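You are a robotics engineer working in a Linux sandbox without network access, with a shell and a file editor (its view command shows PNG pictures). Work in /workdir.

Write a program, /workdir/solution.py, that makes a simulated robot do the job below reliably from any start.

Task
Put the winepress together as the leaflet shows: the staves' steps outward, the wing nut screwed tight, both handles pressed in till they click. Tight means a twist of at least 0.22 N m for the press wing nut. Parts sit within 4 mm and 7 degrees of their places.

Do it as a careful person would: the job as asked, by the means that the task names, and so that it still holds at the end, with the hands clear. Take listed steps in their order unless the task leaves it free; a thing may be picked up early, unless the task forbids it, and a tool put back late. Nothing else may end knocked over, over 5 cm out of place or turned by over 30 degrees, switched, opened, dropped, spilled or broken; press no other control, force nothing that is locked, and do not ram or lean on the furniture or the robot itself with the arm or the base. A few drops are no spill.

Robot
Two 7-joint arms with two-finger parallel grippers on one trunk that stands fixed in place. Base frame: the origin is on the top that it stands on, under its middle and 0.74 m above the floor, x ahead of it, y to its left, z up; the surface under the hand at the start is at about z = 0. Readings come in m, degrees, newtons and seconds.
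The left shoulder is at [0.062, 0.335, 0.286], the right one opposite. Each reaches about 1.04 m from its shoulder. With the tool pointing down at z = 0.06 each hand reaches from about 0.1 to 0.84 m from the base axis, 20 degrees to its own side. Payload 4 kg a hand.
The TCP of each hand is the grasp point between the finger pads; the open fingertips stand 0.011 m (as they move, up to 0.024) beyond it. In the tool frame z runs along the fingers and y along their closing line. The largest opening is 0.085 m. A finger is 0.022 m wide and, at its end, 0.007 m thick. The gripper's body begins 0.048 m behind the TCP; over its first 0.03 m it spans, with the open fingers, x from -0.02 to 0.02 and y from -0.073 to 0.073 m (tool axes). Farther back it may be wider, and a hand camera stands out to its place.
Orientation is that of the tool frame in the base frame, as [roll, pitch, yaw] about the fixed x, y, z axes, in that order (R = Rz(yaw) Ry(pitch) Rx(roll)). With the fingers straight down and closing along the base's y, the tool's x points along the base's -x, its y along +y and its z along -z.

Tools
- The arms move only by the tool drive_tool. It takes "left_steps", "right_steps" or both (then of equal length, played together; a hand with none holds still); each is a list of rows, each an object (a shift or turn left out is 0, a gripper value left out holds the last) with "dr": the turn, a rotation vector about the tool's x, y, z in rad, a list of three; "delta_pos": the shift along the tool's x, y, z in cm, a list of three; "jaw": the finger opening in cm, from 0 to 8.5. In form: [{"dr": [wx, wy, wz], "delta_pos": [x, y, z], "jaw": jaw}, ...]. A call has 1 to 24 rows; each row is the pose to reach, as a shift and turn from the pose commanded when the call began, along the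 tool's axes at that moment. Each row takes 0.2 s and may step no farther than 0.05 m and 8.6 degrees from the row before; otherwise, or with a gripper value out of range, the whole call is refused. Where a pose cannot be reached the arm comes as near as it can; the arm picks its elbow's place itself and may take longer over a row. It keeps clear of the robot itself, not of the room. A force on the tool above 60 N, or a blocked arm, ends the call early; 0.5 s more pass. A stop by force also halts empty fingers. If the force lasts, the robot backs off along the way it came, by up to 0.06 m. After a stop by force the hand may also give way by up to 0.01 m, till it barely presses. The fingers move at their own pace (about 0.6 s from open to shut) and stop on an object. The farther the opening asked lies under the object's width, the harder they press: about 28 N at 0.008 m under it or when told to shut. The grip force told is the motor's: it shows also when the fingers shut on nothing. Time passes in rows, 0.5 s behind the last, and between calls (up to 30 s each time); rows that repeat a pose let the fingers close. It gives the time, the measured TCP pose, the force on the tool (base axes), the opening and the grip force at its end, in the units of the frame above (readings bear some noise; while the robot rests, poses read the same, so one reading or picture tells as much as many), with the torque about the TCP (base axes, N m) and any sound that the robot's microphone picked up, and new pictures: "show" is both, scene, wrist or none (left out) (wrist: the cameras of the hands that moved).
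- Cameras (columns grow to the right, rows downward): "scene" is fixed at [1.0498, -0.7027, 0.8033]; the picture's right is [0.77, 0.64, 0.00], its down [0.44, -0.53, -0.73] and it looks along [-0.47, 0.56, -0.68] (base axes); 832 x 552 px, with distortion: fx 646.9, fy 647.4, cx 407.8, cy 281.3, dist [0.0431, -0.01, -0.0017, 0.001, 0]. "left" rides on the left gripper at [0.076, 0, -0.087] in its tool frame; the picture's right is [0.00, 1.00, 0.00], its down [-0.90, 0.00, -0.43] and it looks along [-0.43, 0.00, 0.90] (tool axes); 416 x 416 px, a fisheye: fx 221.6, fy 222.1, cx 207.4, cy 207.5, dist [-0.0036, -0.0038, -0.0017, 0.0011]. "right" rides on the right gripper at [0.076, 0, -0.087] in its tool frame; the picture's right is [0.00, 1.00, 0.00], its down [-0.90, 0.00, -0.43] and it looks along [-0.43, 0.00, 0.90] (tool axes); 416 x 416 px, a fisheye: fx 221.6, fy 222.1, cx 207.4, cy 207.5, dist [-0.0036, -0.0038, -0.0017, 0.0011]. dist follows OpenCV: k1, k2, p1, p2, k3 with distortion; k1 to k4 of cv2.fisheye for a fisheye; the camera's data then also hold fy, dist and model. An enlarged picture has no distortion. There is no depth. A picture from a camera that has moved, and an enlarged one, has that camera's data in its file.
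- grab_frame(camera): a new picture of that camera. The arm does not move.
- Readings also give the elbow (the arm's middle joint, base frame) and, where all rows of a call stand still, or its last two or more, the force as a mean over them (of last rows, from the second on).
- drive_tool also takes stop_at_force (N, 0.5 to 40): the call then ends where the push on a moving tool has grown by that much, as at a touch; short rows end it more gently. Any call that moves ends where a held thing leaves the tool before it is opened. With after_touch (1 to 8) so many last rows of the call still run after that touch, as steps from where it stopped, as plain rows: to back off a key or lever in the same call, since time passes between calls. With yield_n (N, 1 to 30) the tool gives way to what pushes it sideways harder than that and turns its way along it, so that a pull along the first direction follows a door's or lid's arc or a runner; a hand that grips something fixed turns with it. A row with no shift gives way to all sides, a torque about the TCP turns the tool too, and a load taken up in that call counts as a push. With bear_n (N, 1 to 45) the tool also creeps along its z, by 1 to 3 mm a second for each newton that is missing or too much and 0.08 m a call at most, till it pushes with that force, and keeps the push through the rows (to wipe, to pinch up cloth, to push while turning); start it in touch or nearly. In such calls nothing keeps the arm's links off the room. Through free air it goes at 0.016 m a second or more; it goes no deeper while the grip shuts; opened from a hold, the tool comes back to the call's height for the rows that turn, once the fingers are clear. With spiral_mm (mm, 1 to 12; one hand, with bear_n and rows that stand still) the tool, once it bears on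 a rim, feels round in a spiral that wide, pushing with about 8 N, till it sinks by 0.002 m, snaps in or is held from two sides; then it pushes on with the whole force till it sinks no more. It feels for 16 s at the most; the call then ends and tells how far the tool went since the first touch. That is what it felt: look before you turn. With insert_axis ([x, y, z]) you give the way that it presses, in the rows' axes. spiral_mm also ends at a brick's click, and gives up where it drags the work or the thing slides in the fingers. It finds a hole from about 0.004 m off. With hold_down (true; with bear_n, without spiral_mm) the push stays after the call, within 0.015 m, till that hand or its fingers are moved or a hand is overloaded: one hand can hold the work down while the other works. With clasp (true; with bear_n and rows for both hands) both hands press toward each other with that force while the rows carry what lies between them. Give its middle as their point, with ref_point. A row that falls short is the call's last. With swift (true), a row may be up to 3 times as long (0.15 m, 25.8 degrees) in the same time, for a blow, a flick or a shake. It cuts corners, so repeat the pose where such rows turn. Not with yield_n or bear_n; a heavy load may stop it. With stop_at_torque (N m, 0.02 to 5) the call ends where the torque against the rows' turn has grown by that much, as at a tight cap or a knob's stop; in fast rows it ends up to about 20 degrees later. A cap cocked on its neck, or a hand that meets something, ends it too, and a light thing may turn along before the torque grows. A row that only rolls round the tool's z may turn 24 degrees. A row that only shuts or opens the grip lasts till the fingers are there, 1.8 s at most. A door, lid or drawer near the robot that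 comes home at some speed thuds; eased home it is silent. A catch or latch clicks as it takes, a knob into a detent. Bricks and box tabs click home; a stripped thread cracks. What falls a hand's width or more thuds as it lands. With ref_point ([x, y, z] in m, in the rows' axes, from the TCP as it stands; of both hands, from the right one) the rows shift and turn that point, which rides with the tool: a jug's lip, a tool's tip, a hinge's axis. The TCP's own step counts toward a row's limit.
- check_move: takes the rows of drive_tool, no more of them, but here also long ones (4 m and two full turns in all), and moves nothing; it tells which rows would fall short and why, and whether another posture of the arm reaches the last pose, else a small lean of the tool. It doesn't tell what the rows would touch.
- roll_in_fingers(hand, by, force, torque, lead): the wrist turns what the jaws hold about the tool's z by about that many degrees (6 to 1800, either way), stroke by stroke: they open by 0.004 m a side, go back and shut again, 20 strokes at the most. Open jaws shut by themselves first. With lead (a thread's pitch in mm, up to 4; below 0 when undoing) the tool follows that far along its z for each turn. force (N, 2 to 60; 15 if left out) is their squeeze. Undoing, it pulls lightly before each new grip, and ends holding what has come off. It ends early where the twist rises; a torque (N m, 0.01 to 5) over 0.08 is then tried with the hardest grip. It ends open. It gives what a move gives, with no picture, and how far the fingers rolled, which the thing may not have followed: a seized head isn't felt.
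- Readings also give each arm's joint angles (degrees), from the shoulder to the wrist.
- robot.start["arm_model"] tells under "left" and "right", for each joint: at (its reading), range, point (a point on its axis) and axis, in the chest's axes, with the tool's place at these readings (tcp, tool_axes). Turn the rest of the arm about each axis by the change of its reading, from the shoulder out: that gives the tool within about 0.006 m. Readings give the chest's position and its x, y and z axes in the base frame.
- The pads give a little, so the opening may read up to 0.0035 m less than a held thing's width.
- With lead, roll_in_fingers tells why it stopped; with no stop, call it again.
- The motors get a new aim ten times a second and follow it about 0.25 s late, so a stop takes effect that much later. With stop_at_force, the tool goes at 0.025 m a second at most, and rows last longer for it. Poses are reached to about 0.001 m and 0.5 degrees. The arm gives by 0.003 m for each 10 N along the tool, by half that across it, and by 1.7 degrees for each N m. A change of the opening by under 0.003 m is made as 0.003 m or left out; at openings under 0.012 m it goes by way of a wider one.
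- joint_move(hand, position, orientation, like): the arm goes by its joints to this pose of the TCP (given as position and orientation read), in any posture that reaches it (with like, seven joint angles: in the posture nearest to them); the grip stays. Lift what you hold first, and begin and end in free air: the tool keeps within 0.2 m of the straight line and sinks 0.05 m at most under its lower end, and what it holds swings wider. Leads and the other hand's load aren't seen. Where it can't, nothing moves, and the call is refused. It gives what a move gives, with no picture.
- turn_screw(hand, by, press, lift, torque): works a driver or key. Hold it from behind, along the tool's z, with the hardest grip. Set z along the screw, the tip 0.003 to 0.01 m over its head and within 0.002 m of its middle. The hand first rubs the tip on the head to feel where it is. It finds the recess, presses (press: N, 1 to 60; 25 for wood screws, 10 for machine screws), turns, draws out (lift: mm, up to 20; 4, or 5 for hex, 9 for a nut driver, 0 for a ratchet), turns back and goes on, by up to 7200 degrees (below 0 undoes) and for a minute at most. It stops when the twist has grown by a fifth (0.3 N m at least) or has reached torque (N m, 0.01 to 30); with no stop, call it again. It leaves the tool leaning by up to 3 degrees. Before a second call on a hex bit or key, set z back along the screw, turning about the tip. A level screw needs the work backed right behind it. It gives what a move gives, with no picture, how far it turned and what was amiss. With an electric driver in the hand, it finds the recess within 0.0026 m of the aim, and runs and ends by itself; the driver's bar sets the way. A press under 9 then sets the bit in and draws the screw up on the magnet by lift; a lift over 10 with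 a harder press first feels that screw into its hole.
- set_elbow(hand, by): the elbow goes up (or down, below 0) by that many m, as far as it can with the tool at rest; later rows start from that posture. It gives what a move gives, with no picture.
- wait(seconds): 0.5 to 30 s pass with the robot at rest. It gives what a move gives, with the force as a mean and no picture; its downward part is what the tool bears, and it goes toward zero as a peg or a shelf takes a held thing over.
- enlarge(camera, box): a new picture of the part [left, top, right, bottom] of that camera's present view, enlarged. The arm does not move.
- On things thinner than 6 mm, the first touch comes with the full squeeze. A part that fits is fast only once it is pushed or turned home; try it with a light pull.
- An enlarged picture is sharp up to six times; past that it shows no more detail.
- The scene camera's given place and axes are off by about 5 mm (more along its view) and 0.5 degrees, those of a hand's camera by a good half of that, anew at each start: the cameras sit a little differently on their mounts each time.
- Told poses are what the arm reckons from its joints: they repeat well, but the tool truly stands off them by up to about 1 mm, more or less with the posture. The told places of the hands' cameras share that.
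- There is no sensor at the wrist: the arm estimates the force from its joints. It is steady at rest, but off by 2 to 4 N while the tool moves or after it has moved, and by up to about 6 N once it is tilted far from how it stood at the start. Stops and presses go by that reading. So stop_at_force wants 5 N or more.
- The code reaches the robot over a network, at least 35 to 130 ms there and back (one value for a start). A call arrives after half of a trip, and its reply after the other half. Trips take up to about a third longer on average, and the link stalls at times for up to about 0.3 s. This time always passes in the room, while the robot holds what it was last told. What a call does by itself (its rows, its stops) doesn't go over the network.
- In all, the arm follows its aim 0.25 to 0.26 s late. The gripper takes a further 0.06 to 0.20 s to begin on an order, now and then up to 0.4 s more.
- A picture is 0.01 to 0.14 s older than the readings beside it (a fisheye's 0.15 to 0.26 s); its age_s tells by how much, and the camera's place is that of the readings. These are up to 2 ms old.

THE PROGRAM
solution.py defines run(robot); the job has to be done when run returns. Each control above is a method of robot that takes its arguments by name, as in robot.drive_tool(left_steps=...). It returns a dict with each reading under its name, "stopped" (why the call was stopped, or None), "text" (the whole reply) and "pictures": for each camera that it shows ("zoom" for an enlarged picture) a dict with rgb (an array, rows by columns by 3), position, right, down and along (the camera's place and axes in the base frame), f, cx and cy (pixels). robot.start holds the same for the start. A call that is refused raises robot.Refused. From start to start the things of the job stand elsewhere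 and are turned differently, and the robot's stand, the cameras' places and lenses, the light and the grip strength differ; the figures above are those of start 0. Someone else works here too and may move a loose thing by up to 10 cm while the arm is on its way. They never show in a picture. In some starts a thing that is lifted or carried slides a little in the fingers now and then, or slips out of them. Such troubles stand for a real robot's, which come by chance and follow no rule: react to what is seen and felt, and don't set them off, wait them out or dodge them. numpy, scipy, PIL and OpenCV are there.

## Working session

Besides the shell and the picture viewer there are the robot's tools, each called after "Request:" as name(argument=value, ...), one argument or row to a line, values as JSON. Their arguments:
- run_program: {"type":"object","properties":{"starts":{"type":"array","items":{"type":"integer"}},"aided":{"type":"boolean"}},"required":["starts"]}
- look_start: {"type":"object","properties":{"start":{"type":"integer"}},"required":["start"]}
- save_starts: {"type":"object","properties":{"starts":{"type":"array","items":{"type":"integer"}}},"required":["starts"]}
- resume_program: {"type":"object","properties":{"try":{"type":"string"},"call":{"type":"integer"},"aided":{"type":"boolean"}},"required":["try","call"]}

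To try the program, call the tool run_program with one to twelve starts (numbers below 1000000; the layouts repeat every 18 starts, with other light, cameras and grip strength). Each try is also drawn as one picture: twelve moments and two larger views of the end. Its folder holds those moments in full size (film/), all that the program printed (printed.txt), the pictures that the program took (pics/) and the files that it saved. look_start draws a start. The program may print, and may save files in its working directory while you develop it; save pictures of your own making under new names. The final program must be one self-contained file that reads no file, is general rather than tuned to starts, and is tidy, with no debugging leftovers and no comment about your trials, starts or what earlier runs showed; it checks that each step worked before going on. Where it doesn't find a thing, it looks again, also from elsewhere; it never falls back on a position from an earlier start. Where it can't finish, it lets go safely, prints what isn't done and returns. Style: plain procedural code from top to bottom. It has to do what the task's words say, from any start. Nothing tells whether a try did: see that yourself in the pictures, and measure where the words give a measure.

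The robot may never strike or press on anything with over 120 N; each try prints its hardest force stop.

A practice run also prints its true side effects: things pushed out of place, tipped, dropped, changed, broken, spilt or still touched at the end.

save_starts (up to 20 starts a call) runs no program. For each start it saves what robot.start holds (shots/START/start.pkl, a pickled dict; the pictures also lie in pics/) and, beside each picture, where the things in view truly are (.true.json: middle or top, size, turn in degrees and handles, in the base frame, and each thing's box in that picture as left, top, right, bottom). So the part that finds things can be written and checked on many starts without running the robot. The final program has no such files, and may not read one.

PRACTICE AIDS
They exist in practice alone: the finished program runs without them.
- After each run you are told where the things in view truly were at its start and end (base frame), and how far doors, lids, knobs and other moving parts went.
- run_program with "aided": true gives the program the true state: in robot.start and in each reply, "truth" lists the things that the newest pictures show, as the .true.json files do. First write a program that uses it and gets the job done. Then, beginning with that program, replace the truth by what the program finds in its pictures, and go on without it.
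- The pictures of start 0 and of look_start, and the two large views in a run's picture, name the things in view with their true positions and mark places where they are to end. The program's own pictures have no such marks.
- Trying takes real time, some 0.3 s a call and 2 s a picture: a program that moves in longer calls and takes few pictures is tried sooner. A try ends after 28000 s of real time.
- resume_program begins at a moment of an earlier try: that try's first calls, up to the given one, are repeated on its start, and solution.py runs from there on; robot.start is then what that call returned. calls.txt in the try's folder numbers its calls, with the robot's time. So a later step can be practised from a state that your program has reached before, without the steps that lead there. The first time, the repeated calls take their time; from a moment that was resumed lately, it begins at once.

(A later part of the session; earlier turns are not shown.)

View /workdir/pics/m.png

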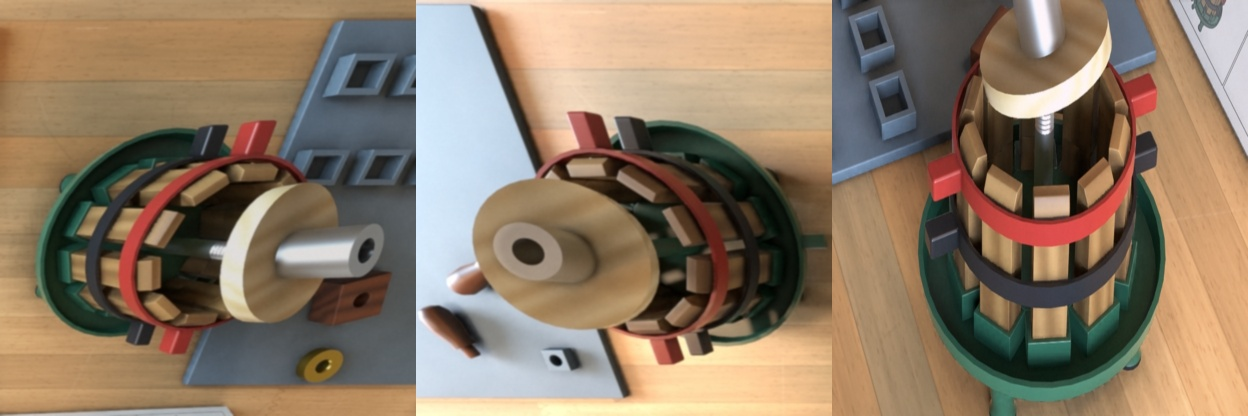

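```bash
cd /workdir; awk '/slipped out/{f=1} f' runs/031_start35/log.txt | cut -c1-200 | head -110
```

```text
Trying again: the stave slipped out of the fingers.
world [332s #259 1170r]  {'stave': 1}
world [332s #269 1990r] stave(632,-156,33;101,125|0.80) {}
Trying again: the stave is not where it was seen.
world [612s #294 2571r]  {'stave': 1}
world [612s #304 3292r] stave(632,-156,33;101,125|0.82) {}
Trying again: the stave is not where it was seen.
world [898s #338 3675r]  {'stave': 1}
world [898s #348 3852r]  {'stave': 1}
world [898s #358 4451r]  {'stave': 1}
  sight [1165s #361 4493r] True [ 0.83 -0.18 -0.  ] [-0.    0.    0.27] z 8.0 tilt 0 0.85
  take [1165s #361 4494r] right [ 561.29 -366.29  113.11] cost 1.1 crowd 0.0 lean 0,0 w 11 jaw 23 
  watch [1172s #368 4507r] [ 0.34  0.81 -1.1 ] [ 0.11  1.08 -0.49] st [0. 0.] 0.0 stave=0.90/274
  legs 262@41 122@72 18@145
  watch [1182s #375 4529r] [ 0.12 -1.3   3.37] [-0.36 -1.38  1.08] st [-0.09 -0.4 ] -0.0 stave=0.93/294 stand=0.91/2459
  watch [1184s #378 4534r] [0.92 0.32 0.31] [ 0.01  0.3  -0.51] st [0.21 0.21] 0.0 stave=0.95/181 stand=0.94/1499
  push [1187s #380 4543r] True [0.5  0.5  1.12] F [ 0.8 -0.7  5.6] o 0.0108 q [ 19  51 -41  70  33  71  17]
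  seat [1190s #384 4549r] True [0.39 1.02 0.75] [ 0.62 -0.08 -0.04] st [0.15 0.16] stave=0.96/186 stand=0.95/1055
== 8 stave [1190s #384 4549r]
world [1196s #397 4718r]  {'stave': 1}
world [1196s #407 5369r] stave(633,-172,22;102,95|0.86) {}
  study [1432s #416 5437r] [ 634.19 -167.71   22.73] up [-0.76  0.65 -0.09] low 8.7 0.94
  take [1432s #416 5454r] right [ 673.9  -176.32   40.89] cost 11.2 crowd 0.0 lean 42,13 w 24 jaw 36 RELAY
  watch [1470s #423 5509r] [-0.81 -5.85 -0.67] [ 0.2  -0.11  0.8 ] st [0. 0.] 0.0 stave=0.98/203
  legs 187@46
  watch [1473s #427 5519r] [ 0.68 -0.64 -0.44] [ 1.12  0.27 -0.45] st [0. 0.] 0.0 stave=0.90/221
  study [1491s #441 5560r] [ 491.22 -296.7    18.66] up [ 1.   -0.    0.01] low 9.6 0.90
  take [1491s #441 5573r] right [ 536.08 -296.66   35.68] cost 6.5 crowd 0.0 lean 37,52 w 24 jaw 36 RELAY
  watch [1523s #448 5621r] [-1.19  0.72 -0.97] [-146.7     1.17  102.66] st [0. 0.] 0.0 stave=0.90/189
  PUT BACK
  study [1543s #462 5664r] [ 491.25 -296.94   18.99] up [1.   0.01 0.01] low 10.1 0.92
  take [1543s #462 5676r] right [ 536.13 -296.72   35.77] cost 6.5 crowd 0.0 lean 37,52 w 24 jaw 36 RELAY
  watch [1576s #469 5731r] [-0.23  0.2  -0.68] [-146.1     0.23  102.74] st [0. 0.] 0.0 stave=0.88/187
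  PUT BACK
  study [1596s #483 5777r] [ 492.53 -291.1    19.04] up [ 1.   -0.    0.01] low 10.1 0.93
  take [1596s #483 5789r] right [ 537.07 -296.55   35.65] cost 6.4 crowd 0.0 lean 37,52 w 24 jaw 36 RELAY
  watch [1629s #490 5847r] [-1.03  1.51  0.24] [-146.59    1.01  102.71] st [0. 0.] 0.0 stave=0.94/188
  PUT BACK
  study [1648s #503 5903r] [ 493.58 -294.32   18.9 ] up [ 1.   -0.04  0.01] low 9.5 0.87
  take [1648s #503 5916r] right [ 538.4  -296.51   36.44] cost 6.5 crowd 0.0 lean 37,52 w 24 jaw 36 RELAY
  watch [1682s #510 5975r] [-1.2   1.13 -1.  ] [ 146.99   -1.42 -102.51] st [0. 0.] 0.0 stave=0.87/207
  PUT BACK
  study [1701s #523 6024r] [ 496.96 -299.77   19.13] up [ 1.   -0.02  0.01] low 9.8 0.92
  take [1701s #523 6038r] right [ 541.79 -298.89   36.08] cost 6.5 crowd 0.0 lean 37,52 w 24 jaw 36 RELAY
  watch [1736s #530 6098r] [-0.87  0.29 -0.15] [-147.38    0.6   102.92] st [0. 0.] 0.0 stave=0.88/193
  PUT BACK
Trying again: the stave could not be gripped the right way.
  study [1761s #549 6156r] [ 498.62 -302.28   19.36] up [ 1.   -0.03  0.02] low 9.8 0.92
  take [1761s #549 6168r] right [ 543.43 -302.34   36.17] cost 6.6 crowd 0.1 lean 37,52 w 24 jaw 36 RELAY
  watch [1794s #556 6223r] [-0.96  0.48 -0.19] [-147.63    0.45  102.79] st [0. 0.] 0.0 stave=0.85/195
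  PUT BACK
  study [1815s #570 6267r] [ 499.35 -302.76   19.24] up [ 1.   -0.04  0.02] low 9.4 0.92
  take [1815s #570 6280r] right [ 544.14 -302.55   36.4 ] cost 6.7 crowd 0.2 lean 37,52 w 24 jaw 36 RELAY
  watch [1848s #577 6325r] [-1.11  0.4  -0.48] [ 147.58   -0.92 -102.42] st [0. 0.] 0.0 stave=0.88/207
  PUT BACK
  study [1868s #591 6375r] [ 499.72 -303.62   19.47] up [ 1.   -0.01  0.02] low 10.0 0.92
  take [1868s #591 6388r] right [ 521.62 -305.21   35.83] cost 7.0 crowd 0.2 lean 37,52 w 24 jaw 36 RELAY
  watch [1902s #598 6443r] [-1.56  1.2  -0.89] [-147.51    1.19  101.7 ] st [0. 0.] 0.0 stave=0.88/202
  PUT BACK
  study [1922s #612 6488r] [ 498.34 -306.9    19.5 ] up [ 1.   -0.01  0.02] low 9.9 0.92
  take [1922s #612 6501r] right [ 520.16 -309.     35.91] cost 6.8 crowd 0.1 lean 36,52 w 24 jaw 36 RELAY
  watch [1956s #619 6557r] [-1.02  1.07  0.05] [-147.58    1.17  102.63] st [0. 0.] 0.0 stave=0.92/202
  PUT BACK
  study [1977s #633 6608r] [ 499.16 -306.7    19.08] up [ 1.   -0.03  0.02] low 9.3 0.90
  take [1977s #633 6621r] right [ 520.66 -311.12   36.28] cost 7.5 crowd 0.7 lean 36,52 w 24 jaw 36 RELAY
  watch [2011s #641 6682r] [-1.74  1.1  -0.89] [-147.97    1.85  102.36] st [0. 0.] 0.0 stave=0.88/203
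  PUT BACK
  study [2031s #655 6729r] [ 498.41 -305.63   19.65] up [ 1.   -0.03  0.02] low 9.6 0.88
  take [2031s #655 6742r] right [ 520.01 -309.19   36.36] cost 6.7 crowd 0.0 lean 36,52 w 24 jaw 36 RELAY
  watch [2067s #663 6793r] [-1.23  1.37 -0.21] [ 147.89   -1.85 -102.41] st [0. 0.] 0.0 stave=0.91/203
  PUT BACK
Trying again: the stave could not be gripped the right way.
  study [2092s #682 6853r] [ 498.73 -306.26   18.69] up [ 1.   -0.03  0.01] low 9.2 0.93
  take [2092s #682 6865r] right [ 520.66 -308.46   36.26] cost 7.1 crowd 0.3 lean 37,52 w 24 jaw 36 RELAY
  watch [2125s #689 6922r] [-1.63  0.86 -0.42] [ 147.46   -1.35 -103.11] st [0. 0.] 0.0 stave=0.90/198
  PUT BACK
  study [2145s #703 6972r] [ 499.19 -302.34   19.78] up [ 1.   -0.05  0.02] low 9.8 0.89
  take [2145s #703 6989r] right [ 543.95 -303.3    36.58] cost 6.6 crowd 0.2 lean 36,52 w 24 jaw 36 RELAY
  watch [2178s #710 7050r] [-1.29  0.97  0.11] [ 147.32   -0.91 -101.31] st [0. 0.] 0.0 stave=0.57/187
  PUT BACK
  study [2199s #724 7102r] [ 496.83 -302.44   19.77] up [ 1.   -0.03  0.02] low 10.0 0.92
  take [2199s #724 7116r] right [ 518.71 -304.14   36.3 ] cost 6.8 crowd 0.1 lean 36,52 w 24 jaw 36 RELAY
  watch [2233s #731 7172r] [-0.99  0.73  0.12] [ 147.9    -1.02 -102.41] st [0. 0.] 0.0 stave=0.87/205
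  PUT BACK
  study [2254s #745 7229r] [ 497.52 -299.63   18.66] up [ 1.   -0.01  0.01] low 9.7 0.92
  take [2254s #745 7242r] right [ 542.41 -299.43   35.86] cost 6.6 crowd 0.1 lean 37,52 w 24 jaw 36 RELAY
  watch [2287s #752 7303r] [-1.7   0.56 -0.49] [-147.05    0.05  102.89] st [0. 0.] 0.0 stave=0.90/191
  PUT BACK
  study [2308s #766 7355r] [ 498.5  -297.68   19.1 ] up [ 1.   -0.    0.01] low 10.0 0.93
  take [2308s #766 7367r] right [ 543.26 -300.67   35.7 ] cost 6.5 crowd 0.0 lean 37,52 w 24 jaw 36 RELAY
      [2341s #771 7414r] go r [ 543.3 -300.8   67.8] F [ 1.8 -0.3  0.6] Tz -0.08 o 0.0 stopped in row 5 (right hand): the held thing left the tool; 
Trying again: the stave slipped out of the fingers.
world [2347s #797 7526r]  {'stave': 1}
world [2347s #799 7551r] stave(497,-300,19;77,90|1.13) {}
  study [2417s #809 7614r] [ 497.61 -299.27   20.07] up [ 1.   -0.03  0.02] low 10.3 0.89
  take [2417s #809 7628r] right [ 519.26 -302.78   36.26] cost 6.7 crowd 0.0 lean 36,52 w 24 jaw 36 RELAY
  watch [2451s #816 7676r] [-1.74  1.97  0.39] [ 148.2    -2.55 -101.87] st [0. 0.] 0.0 stave=0.92/213
  PUT BACK
  study [2470s #829 7721r] [ 497.7  -298.89   19.29] up [ 1.   -0.04  0.02] low 9.6 0.89
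  take [2470s #829 7735r] right [ 519.49 -301.66   36.35] cost 6.8 crowd 0.0 lean 37,52 w 24 jaw 36 RELAY
  watch [2506s #836 7782r] [-1.01  1.62 -0.03] [ 147.64   -1.91 -102.81] st [0. 0.] 0.0 stave=0.87/203
  PUT BACK
  study [2526s #849 7825r] [ 499.06 -299.51   19.38] up [ 1.   -0.04  0.01] low 9.9 0.88
  take [2526s #849 7843r] right [ 520.91 -302.45   36.4 ] cost 6.9 crowd 0.2 lean 37,52 w 24 jaw 36 RELAY
  watch [2565s #856 7909r] [-1.11  1.07  0.58] [ 146.99   -1.79 -102.96] st [0. 0.] 0.0 stave=0.56/197
  PUT BACK
  study [2584s #869 7956r] [ 499.01 -294.34   15.23] up [-1.    0.   -0.08] low 7.5 0.96
  take [2584s #869 7972r] right [ 522.21 -295.93   35.12] cost 7.2 crowd 0.1 lean 42,52 w 24 jaw 36 RELAY
  watch [2622s #876 8023r] [-0.75 -1.18 -1.88] [ 1.09 -0.91 -0.06] st [0. 0.] 0.0 stave=0.59/226
  legs 140@48 119@121 317@176
```

```bash
cd /workdir; awk '/slipped out/{f=1} f' runs/031_start21/log.txt | grep -vE "^  (legs|nut|seat|push|watch)" | cut -c1-220 | head -100; echo; echo ---- 50; grep -E "world|Trying|sight.*False|study" runs/031_start50/log.txt | cut -c1-420
```

```text
Trying again: the stave slipped out of the fingers.
world [181s #125 739r]  {'stave': 1}
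world [181s #135 1623r] stave(540,-106,14;-180,90|0.80) {}
Trying again: the stave is not where it was seen.
world [482s #160 2154r] stave(540,-98,13;-180,90|0.80) {}
  study [580s #169 2416r] [ 461.58 -157.23   12.9 ] up [ 0.92 -0.4   0.01] low -0.1 0.81
  take [580s #169 2433r] right [ 449.66 -151.23   32.96] cost 11.8 crowd 0.8 lean 24,0 w 24 jaw 30 RELAY
  study [644s #195 2564r] [ 443.92 -306.14   16.19] up [ 1.   -0.06  0.  ] low 6.8 0.87
  take [644s #195 2584r] right [ 433.72 -286.47   36.73] cost 7.2 crowd 0.0 lean 38,52 w 24 jaw 36 RELAY
  sight [714s #223 2709r] True [ 1.68 -0.05  2.69] [ 0.12 -0.06  1.34] z 8.0 tilt 0 0.99
  take [714s #223 2709r] left [566.67 372.32 113.11] cost 1.2 crowd 0.0 lean 0,0 w 11 jaw 23 
      [736s #242 2762r] lower l [434.4  61.5 140.8] F [-0.6  0.1  2.7] Tz 0.07 o 0.0109 stopped in row 10 (left hand): the force on the tool changed by as much as was asked; the commanded pose now lies on the row's line,
== 3 stave [739s #246 2770r]
  sight [751s #252 2792r] True [ 1.6  -0.45 -0.  ] [-0.    0.    0.47] z 8.0 tilt 0 0.94
  take [751s #252 2792r] right [ 632.33 -193.78  113.11] cost 1.1 crowd 0.0 lean 0,0 w 11 jaw 23 
      [758s #257 2808r] go r [ 632.7 -193.6  145.2] F [-2.  -1.2 -2.4] Tz -0.17 o 0.0 stopped in row 5 (right hand): the held thing left the tool; 
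Trying again: the stave slipped out of the fingers.
world [766s #266 2845r] stave(635,-194,58;0,1|1.08) {}
  sight [787s #269 2872r] True [0.55 0.   0.03] [0.59 0.37 0.12] z 8.0 tilt 0 0.91
  take [787s #269 2872r] right [ 632.63 -194.66  113.11] cost 1.1 crowd 0.0 lean 0,0 w 11 jaw 23 
      [805s #286 2919r] lower r [480.5 -10.5 140.8] F [-2.2  0.1  1.6] Tz -0.09 o 0.0109 stopped in row 10 (right hand): the force on the tool changed by as much as was asked; the commanded pose now lies on the row's lin
== 4 stave [808s #290 2926r]
  sight [815s #293 2937r] True [ 0.61  1.46 -0.  ] [ 0.    0.   -0.24] z 8.0 tilt 0 0.91
  take [815s #293 2937r] right [ 561.34 -303.83  113.11] cost 1.1 crowd 0.0 lean 0,0 w 11 jaw 23 
      [838s #311 2992r] lower r [402.3  52.2 143.3] F [-2.  -0.3  1.2] Tz -0.11 o 0.0109 stopped in row 10 (right hand): the force on the tool changed by as much as was asked; the commanded pose now lies on the row's lin
== 5 stave [840s #315 2998r]
  sight [846s #319 3010r] True [ 1.47 -1.1  -0.  ] [-0.    0.    0.71] z 8.0 tilt 0 0.88
  take [846s #319 3010r] right [ 632.2  -250.45  113.11] cost 1.1 crowd 0.0 lean 0,0 w 11 jaw 23 
      [865s #336 3064r] lower r [460.  -36.  144.3] F [-2.8  0.5  1.9] Tz -0.05 o 0.0109 stopped in row 10 (right hand): the force on the tool changed by as much as was asked; the commanded pose now lies on the row's lin
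== 6 stave [867s #340 3071r]
  sight [873s #343 3084r] True [ 0.51  1.59 -0.  ] [ 0.    0.   -0.11] z 8.0 tilt 0 0.97
  take [873s #343 3084r] right [ 561.24 -359.71  113.11] cost 1.1 crowd 0.0 lean 0,0 w 11 jaw 23 
      [898s #363 3150r] lower r [383.6  26.6 141.6] F [-3.2  0.1  0.7] Tz -0.13 o 0.0109 stopped in row 10 (right hand): the force on the tool changed by as much as was asked; the commanded pose now lies on the row's lin
== 7 stave [900s #367 3157r]
  sight [907s #371 3169r] True [ 2.   -1.11 -0.  ] [-0.    0.    0.98] z 8.0 tilt 0 0.92
  take [907s #371 3169r] right [ 632.73 -306.47  113.11] cost 1.1 crowd 0.0 lean 0,0 w 11 jaw 23 
      [927s #388 3229r] lower r [428.5 -42.5 140.7] F [-2.4  0.6  0. ] Tz -0.01 o 0.0109 stopped in row 10 (right hand): the force on the tool changed by as much as was asked; the commanded pose now lies on the row's lin
== 8 stave [929s #392 3236r]
  sight [934s #395 3246r] True [ 0.46  1.55 -0.  ] [ 0.    0.   -0.54] z 8.0 tilt 0 0.93
  take [934s #395 3246r] right [ 631.19 -359.73  113.11] cost 1.1 crowd 0.0 lean 0,0 w 11 jaw 23 
      [959s #414 3308r] lower r [382.5  -5.3 140.6] F [-2.1  0.  -0.1] Tz -0.03 o 0.0109 stopped in row 10 (right hand): the force on the tool changed by as much as was asked; the commanded pose now lies on the row's lin
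== 9 stave [961s #418 3315r]
  sight [966s #421 3324r] True [ 1.86 -0.45 -0.  ] [-0.    0.    0.18] z 8.0 tilt 0 0.97
  take [966s #421 3324r] right [ 632.59 -417.77  113.11] cost 1.2 crowd 0.0 lean 0,0 w 11 jaw 23 
      [976s #429 3347r] go r [ 582.9 -334.5  145.1] F [-1.8  0.2  0.1] Tz -0.08 o 0.0 stopped in row 5 (right hand): the held thing left the tool; 
Trying again: the stave slipped out of the fingers.
world [982s #446 3591r] stave(500,-532,15;180,92|0.82) {}
Trying again: the stave is not where it was seen.
world [1129s #473 4045r] stave(549,-335,14;143,82|0.80) {}
Trying again: the stave is not where it was seen.
world [1266s #507 4358r]  {'stave': 1}
world [1266s #517 4532r] stave(550,-336,24;90,90|0.89) {}
  study [1404s #526 4586r] [ 550.51 -335.3    25.58] up [ 0.76 -0.65 -0.01] low 11.0 0.85
  take [1404s #526 4599r] right [ 542.88 -325.74   44.76] cost 12.7 crowd 0.9 lean 43,15 w 24 jaw 30 RELAY
      [1434s #529 4637r] lower r [ 543.6 -312.8   59.5] F [-1.9 -0.3 -1.9] Tz 0.26 o 0.03 stopped in row 5 (right hand): the force on the tool changed by as much as was asked; the commanded pose now lies on the row's lin
Trying again: the fingers met something on their way to the stave.
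  study [1455s #544 4681r] [ 551.55 -335.79   26.01] up [ 0.68 -0.73 -0.04] low 9.5 0.84
  take [1455s #544 4700r] right [ 515.78 -352.56   40.05] cost 7.0 crowd 0.5 lean 43,0 w 11 jaw 17 RELAY
  study [1517s #570 4808r] [ 399.77 -264.53   19.69] up [ 0.01 -1.    0.01] low 7.3 0.88
  take [1517s #570 4832r] right [ 373.4  -224.88   36.04] cost 4.6 crowd 0.1 lean 37,52 w 11 jaw 23 RELAY
  sight [1593s #598 4947r] True [ 0.12 -0.87 -2.22] [ 0.01 -0.1  -1.26] z 8.0 tilt 0 0.97
  take [1593s #598 4947r] left [561.55 373.94 113.11] cost 1.1 crowd 0.0 lean 0,0 w 11 jaw 23 
== 10 wide [1618s #621 5002r]
  sight [1625s #625 5014r] True [ 0.92 -0.24  0.25] [ 0.1  -0.04  0.11] z 8.0 tilt 0 0.95
  take [1625s #625 5014r] left [595.12 305.14  34.59] cost 0.7 crowd 0.0 lean 0,0 w 13 jaw 25 
== 11 narrow [1656s #649 5086r]
  sight [1662s #653 5098r] True [ 0.85  0.   -0.28] [  0.32   0.12 179.98] z 8.0 tilt 0 0.93
  take [1662s #653 5098r] left [426.2  256.98  34.58] cost 0.4 crowd 0.0 lean 0,0 w 14 jaw 26 
== 12 plate [1689s #678 5159r]
  sight [1701s #684 5175r] True [ 0.03 -0.01 -1.66] [-0.05  0.02 -4.  ] z 8.0 tilt 0 0.94
  take [1701s #684 5177r] right [ 432.68 -407.82   68.28] cost 0.2 crowd 0.0 lean 0,0 w 30 jaw 42 
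== 13 block [1728s #706 5234r]
  sight [1734s #710 5242r] True [ 0.14  0.19 -1.23] [ 0.97 -1.32 -0.75] z 8.0 tilt 0 0.99
  take [1734s #710 5242r] right [ 464.11 -207.86   42.75] cost 0.1 crowd 0.0 lean 0,0 w 44 jaw 56 
== 14 block [1758s #732 5307r]
  sight [1764s #736 5318r] True [-2.22 -4.04 -1.43] [0.87 0.44 2.06] z 8.0 tilt 0 1.00
  take [1764s #736 5318r] right [ 505.41 -299.57   42.75] cost 0.1 crowd 0.0 lean 0,0 w 44 jaw 56 
== 15 collar [1791s #759 5388r]
  sight [1806s #765 5410r] True [-1.1   0.32 -2.2 ] [ -0.34   0.62 -12.  ] z 0.0 tilt 0 0.97
  take [1806s #765 5411r] left [ 312.62 -269.23   24.97] cost 2.6 crowd 0.0 lean 0,0 w 38 jaw 50 
      [1817s #773 5429r] go l [ 369.4 -138.8   58.3] F [ 1.7 -0.7  0.5] Tz 0.18 o 0.0 stopped in row 5 (left hand): the held thing left the tool; 
Trying again: the thrust collar slipped out of the fingers.
world [1828s #784 5454r] collar(332,-219,11;0,15|1.15) {}
  study [1846s #794 5480r] [ 331.59 -218.13   10.85] up [ 0.26 -0.01  0.96] low 1.5 0.95
  take [1846s #794 5480r] left [ 326.17 -217.96   30.59] cost 3.0 crowd 0.0 lean 15,0 w 38 jaw 50 
      [1870s #805 5517r] go l [ 369. -127.   63.] F [ 1.  -1.3  0.9] Tz 0.2 o 0.0 stopped in row 4 (left hand): the held thing left the tool; 
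Trying again: the thrust collar slipped out of the fingers.
world [1881s #816 5541r] collar(363,-154,12;0,14|1.24) {}
  study [1897s #825 5562r] [ 362.06 -152.41   10.65] up [ 0.01 -0.25  0.97] low 1.5 0.97
  take [1897s #825 5563r] right [ 361.84 -147.26   30.54] cost 1.4 crowd 0.0 lean 15,0 w 38 jaw 50 
      [1909s #830 5581r] go r [ 361.8 -147.    63. ] F [-1.8 -0.4 -2.9] Tz 0.0 o 0.0 stopped in row 5 (right hand): the held thing left the tool; 
Trying again: the thrust collar slipped out of the fingers.
world [1916s #856 5662r] collar(362,-155,11;-0,15|1.20) {}
  study [1954s #865 5685r] [ 361.17 -153.85   10.72] up [-0.   -0.27  0.96] low 1.3 0.98
  take [1954s #865 5686r] right [ 361.18 -148.32   30.43] cost 1.5 crowd 0.2 lean 16,0 w 38 jaw 50 
== 16 nut [1982s #888 5754r]
  sight [1994s #894 5773r] True [-0.01  0.48 -0.27] [ 0.06  0.21 -0.11] z 8.0 tilt 0 1.00
  take [1994s #894 5773r] left [644.73 420.37  35.1 ] cost 0.2 crowd 0.0 lean 0,0 w 32 jaw 44 
  tighten False 0.3
  tighten True 0.7

---- 50
world [56s #47 290r] stand(487,45,-0;84,0|0.97) mat(562,325,0;0,0|0.75) rack(562,-255,0;0,0|0.54) leaflet(366,97,-0;-1,0|0.65) tub(377,-530,0;-0,0|0.94) plate(466,-336,8;-1,0|1.31) collar(368,-242,-0;0,1|1.21) block(526,-213,7;33,1|1.17) block(514,-121,8;82,2|1.13) nut(662,481,7;129,8|1.10) narrow(476,380,9;-90,0|1.08) wide(652,244,8;-177,0|1.03) handle(449,285,14;-156,81|0.89) handle(362,308,11;-90,80|0.76) {}
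  sight [447s #328 1252r] False [0. 0. 0.] [0. 0. 0.] z 8.3 tilt 0 0.31
Trying again: the wide hoop is not where it was seen.
world [493s #345 1386r] wide(622,242,15;-178,0|1.02) {}
  sight [1119s #736 3438r] False [0. 0. 0.] [0. 0. 0.] z 11.3 tilt 80 0.19
Trying again: the handle is not where it was seen.
world [1151s #769 3593r] handle(491,272,18;38,84|0.86) {}
```

```bash
cd /workdir; for d in runs/0[23]*_start*; do [ -f $d/log.txt ] && grep -H -B0 "left the tool" $d/log.txt | cut -c1-170; done | sed 's/runs\///; s/log.txt: *//; s/Tz.*o 0/ o 0/; s/stopped in row/row/; s/(.* hand): the held thing left the tool//' | tail -60
```

```text
023_start0/[554s #422 1377r] go r [533.1 -76.9 195.1] F [0.5 2.6 0.4]  o 0.0129 row 3 ; 
--
023_start0/[555s #423 1383r] go r [533.1 -76.5 267.8] F [-1.4  2.3  0.2]  o 0.0 row 3 ; 
023_start0/Trying again: the right arm was stopped: row 3 ; the commanded pose is now the measured one.
024_start3/[1039s #644 3277r] go l [400.   71.7 230.8] F [ 0.1  2.3 -0.6]  o 0.0 row 8 ; 
025_start10/[207s #153 480r] go r [ 563.1 -201.4  300.9] F [-0.4 -0.9  0.4]  o 0.0 heard: thud row 3 (right hand): the held thing le
--
025_start10/[654s #477 1843r] go r [ 421.9 -151.5  233. ] F [ 0.8  0.2 -0.7]  o 0.0 heard: thud row 6 (right hand): the held thing l
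025_start7/[236s #175 548r] go r [ 581.9 -247.7  271.4] F [-0.2  0.8 -3.4]  o 0.0 heard: thud row 5 (right hand): the held thing left
026_start10/[402s #280 1045r] go r [ 555.  -191.3  144.7] F [ 0.7 -0.1  0.5]  o 0.0 row 8 
--
026_start10/[694s #472 1716r] go l [575.7 203.9  67.5] F [-0.8 -0.8  1.7]  o 0.0 row 5 ; 
--
026_start10/[1338s #912 3846r] go l [400.5 185.   94. ] F [-0.7 -1.5 -1.5]  o 0.0 row 5 ; 
026_start17/[588s #445 1474r] go r [ 315.8 -224.1   58.8] F [ 1.   0.8 -1.7]  o 0.0157 row 5 (right hand): the held thing left the to
027_start8/[2816s #1166 7476r] go l [545.6 298.1 112.8] F [-2.7  1.1  0. ]  o 0.0 row 3 ; 
027_start9/[405s #224 1107r] go r [ 581.  -202.   145.2] F [-0.5 -0.9 -0.8]  o 0.0 row 5 ;
--
027_start9/[2155s #963 5895r] go l [674.9  60.9  88.2] F [-1.2  0.4  2.3]  o 0.0 row 16 ; 
--
027_start9/[5611s #2330 15340r] go r [ 479.  -354.1  111.3] F [-2.1 -1.6  3.5]  o 0.0 stops so far: 3, the hardest at 60 N row 5 (rig
029_start9/[566s #383 1559r] go l [577.4 165.2  67.8] F [-0.4  0.3  0.1]  o 0.0 row 5 ; 
030_start32/[292s #207 673r] go r [ 560.3 -199.5  160.7] F [-0.8 -1.2 -0.4]  o 0.0 row 7 ;
031_start19/[268s #184 751r] go r [518.5 -86.9 264.7] F [-0.1  1.1  0. ]  o 0.0 heard: thud row 3 (right hand): the held thing left t
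--
031_start19/[1167s #620 3568r] go l [703.6 397.7  67.7] F [-1.4  0.7 -2.8]  o 0.0 row 5 ; 
--
031_start19/[1196s #640 3626r] go l [598.3 176.5  66.7] F [-1.2 -0.5 -0.1]  o 0.0 row 8 ; 
031_start21/[174s #108 486r] go r [ 514.  -133.1  144.5] F [-0.9 -0.7  1.1]  o 0.0 row 5 ; 
--
031_start21/[758s #257 2808r] go r [ 632.7 -193.6  145.2] F [-2.  -1.2 -2.4]  o 0.0 row 5 
--
031_start21/[976s #429 3347r] go r [ 582.9 -334.5  145.1] F [-1.8  0.2  0.1]  o 0.0 row 5 
--
031_start21/[1817s #773 5429r] go l [ 369.4 -138.8   58.3] F [ 1.7 -0.7  0.5]  o 0.0 row 5 ;
--
031_start21/[1870s #805 5517r] go l [ 369. -127.   63.] F [ 1.  -1.3  0.9]  o 0.0 row 4 ; 
--
031_start21/[1909s #830 5581r] go r [ 361.8 -147.    63. ] F [-1.8 -0.4 -2.9]  o 0.0 row 5 ;
031_start23/[293s #217 809r] go r [ 595.5 -199.6  145.7] F [-0.2  2.5  0.3]  o 0.0 row 8 ;
--
031_start23/[758s #524 2031r] go r [ 516.5 -147.1   74.3] F [-0.7  2.9  1.5]  o 0.0 row 5 ;
--
031_start23/[1218s #820 3466r] go l [448.2 185.7  66.2] F [ 1.4 -2.3 -1.9]  o 0.0 row 4 ; 
031_start25/[589s #457 1664r] go r [ 357.3 -137.6   79.2] F [-2.6 -1.6  2.1]  o 0.0 row 4 ;
031_start35/[326s #242 915r] go r [ 564.8 -119.7  144.6] F [ 0.3 -0.8 -0.3]  o 0.0 row 13 
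--
031_start35/[2341s #771 7414r] go r [ 543.3 -300.8   67.8] F [ 1.8 -0.3  0.6]  o 0.0 row 5 (right hand): the held thing left the too
--
031_start35/[2666s #903 8105r] go l [587.8 278.1 144.4] F [-1.5  0.2 -1.5]  o 0.0 row 5 ; 
--
031_start35/[2980s #1132 8731r] go l [455.2 -82.4  71.6] F [-0.8 -0.2 -0.6]  o 0.008 row 7 
031_start51/[399s #303 1104r] go l [594.8 299.   66.3] F [-0.1  0.3 -0.7]  o 0.0 row 5 ; 
--
031_start51/[552s #411 1574r] go r [504.3 -24.7 249.2] F [ 0.5  1.1 -0.2]  o 0.0 row 5 ; 
```

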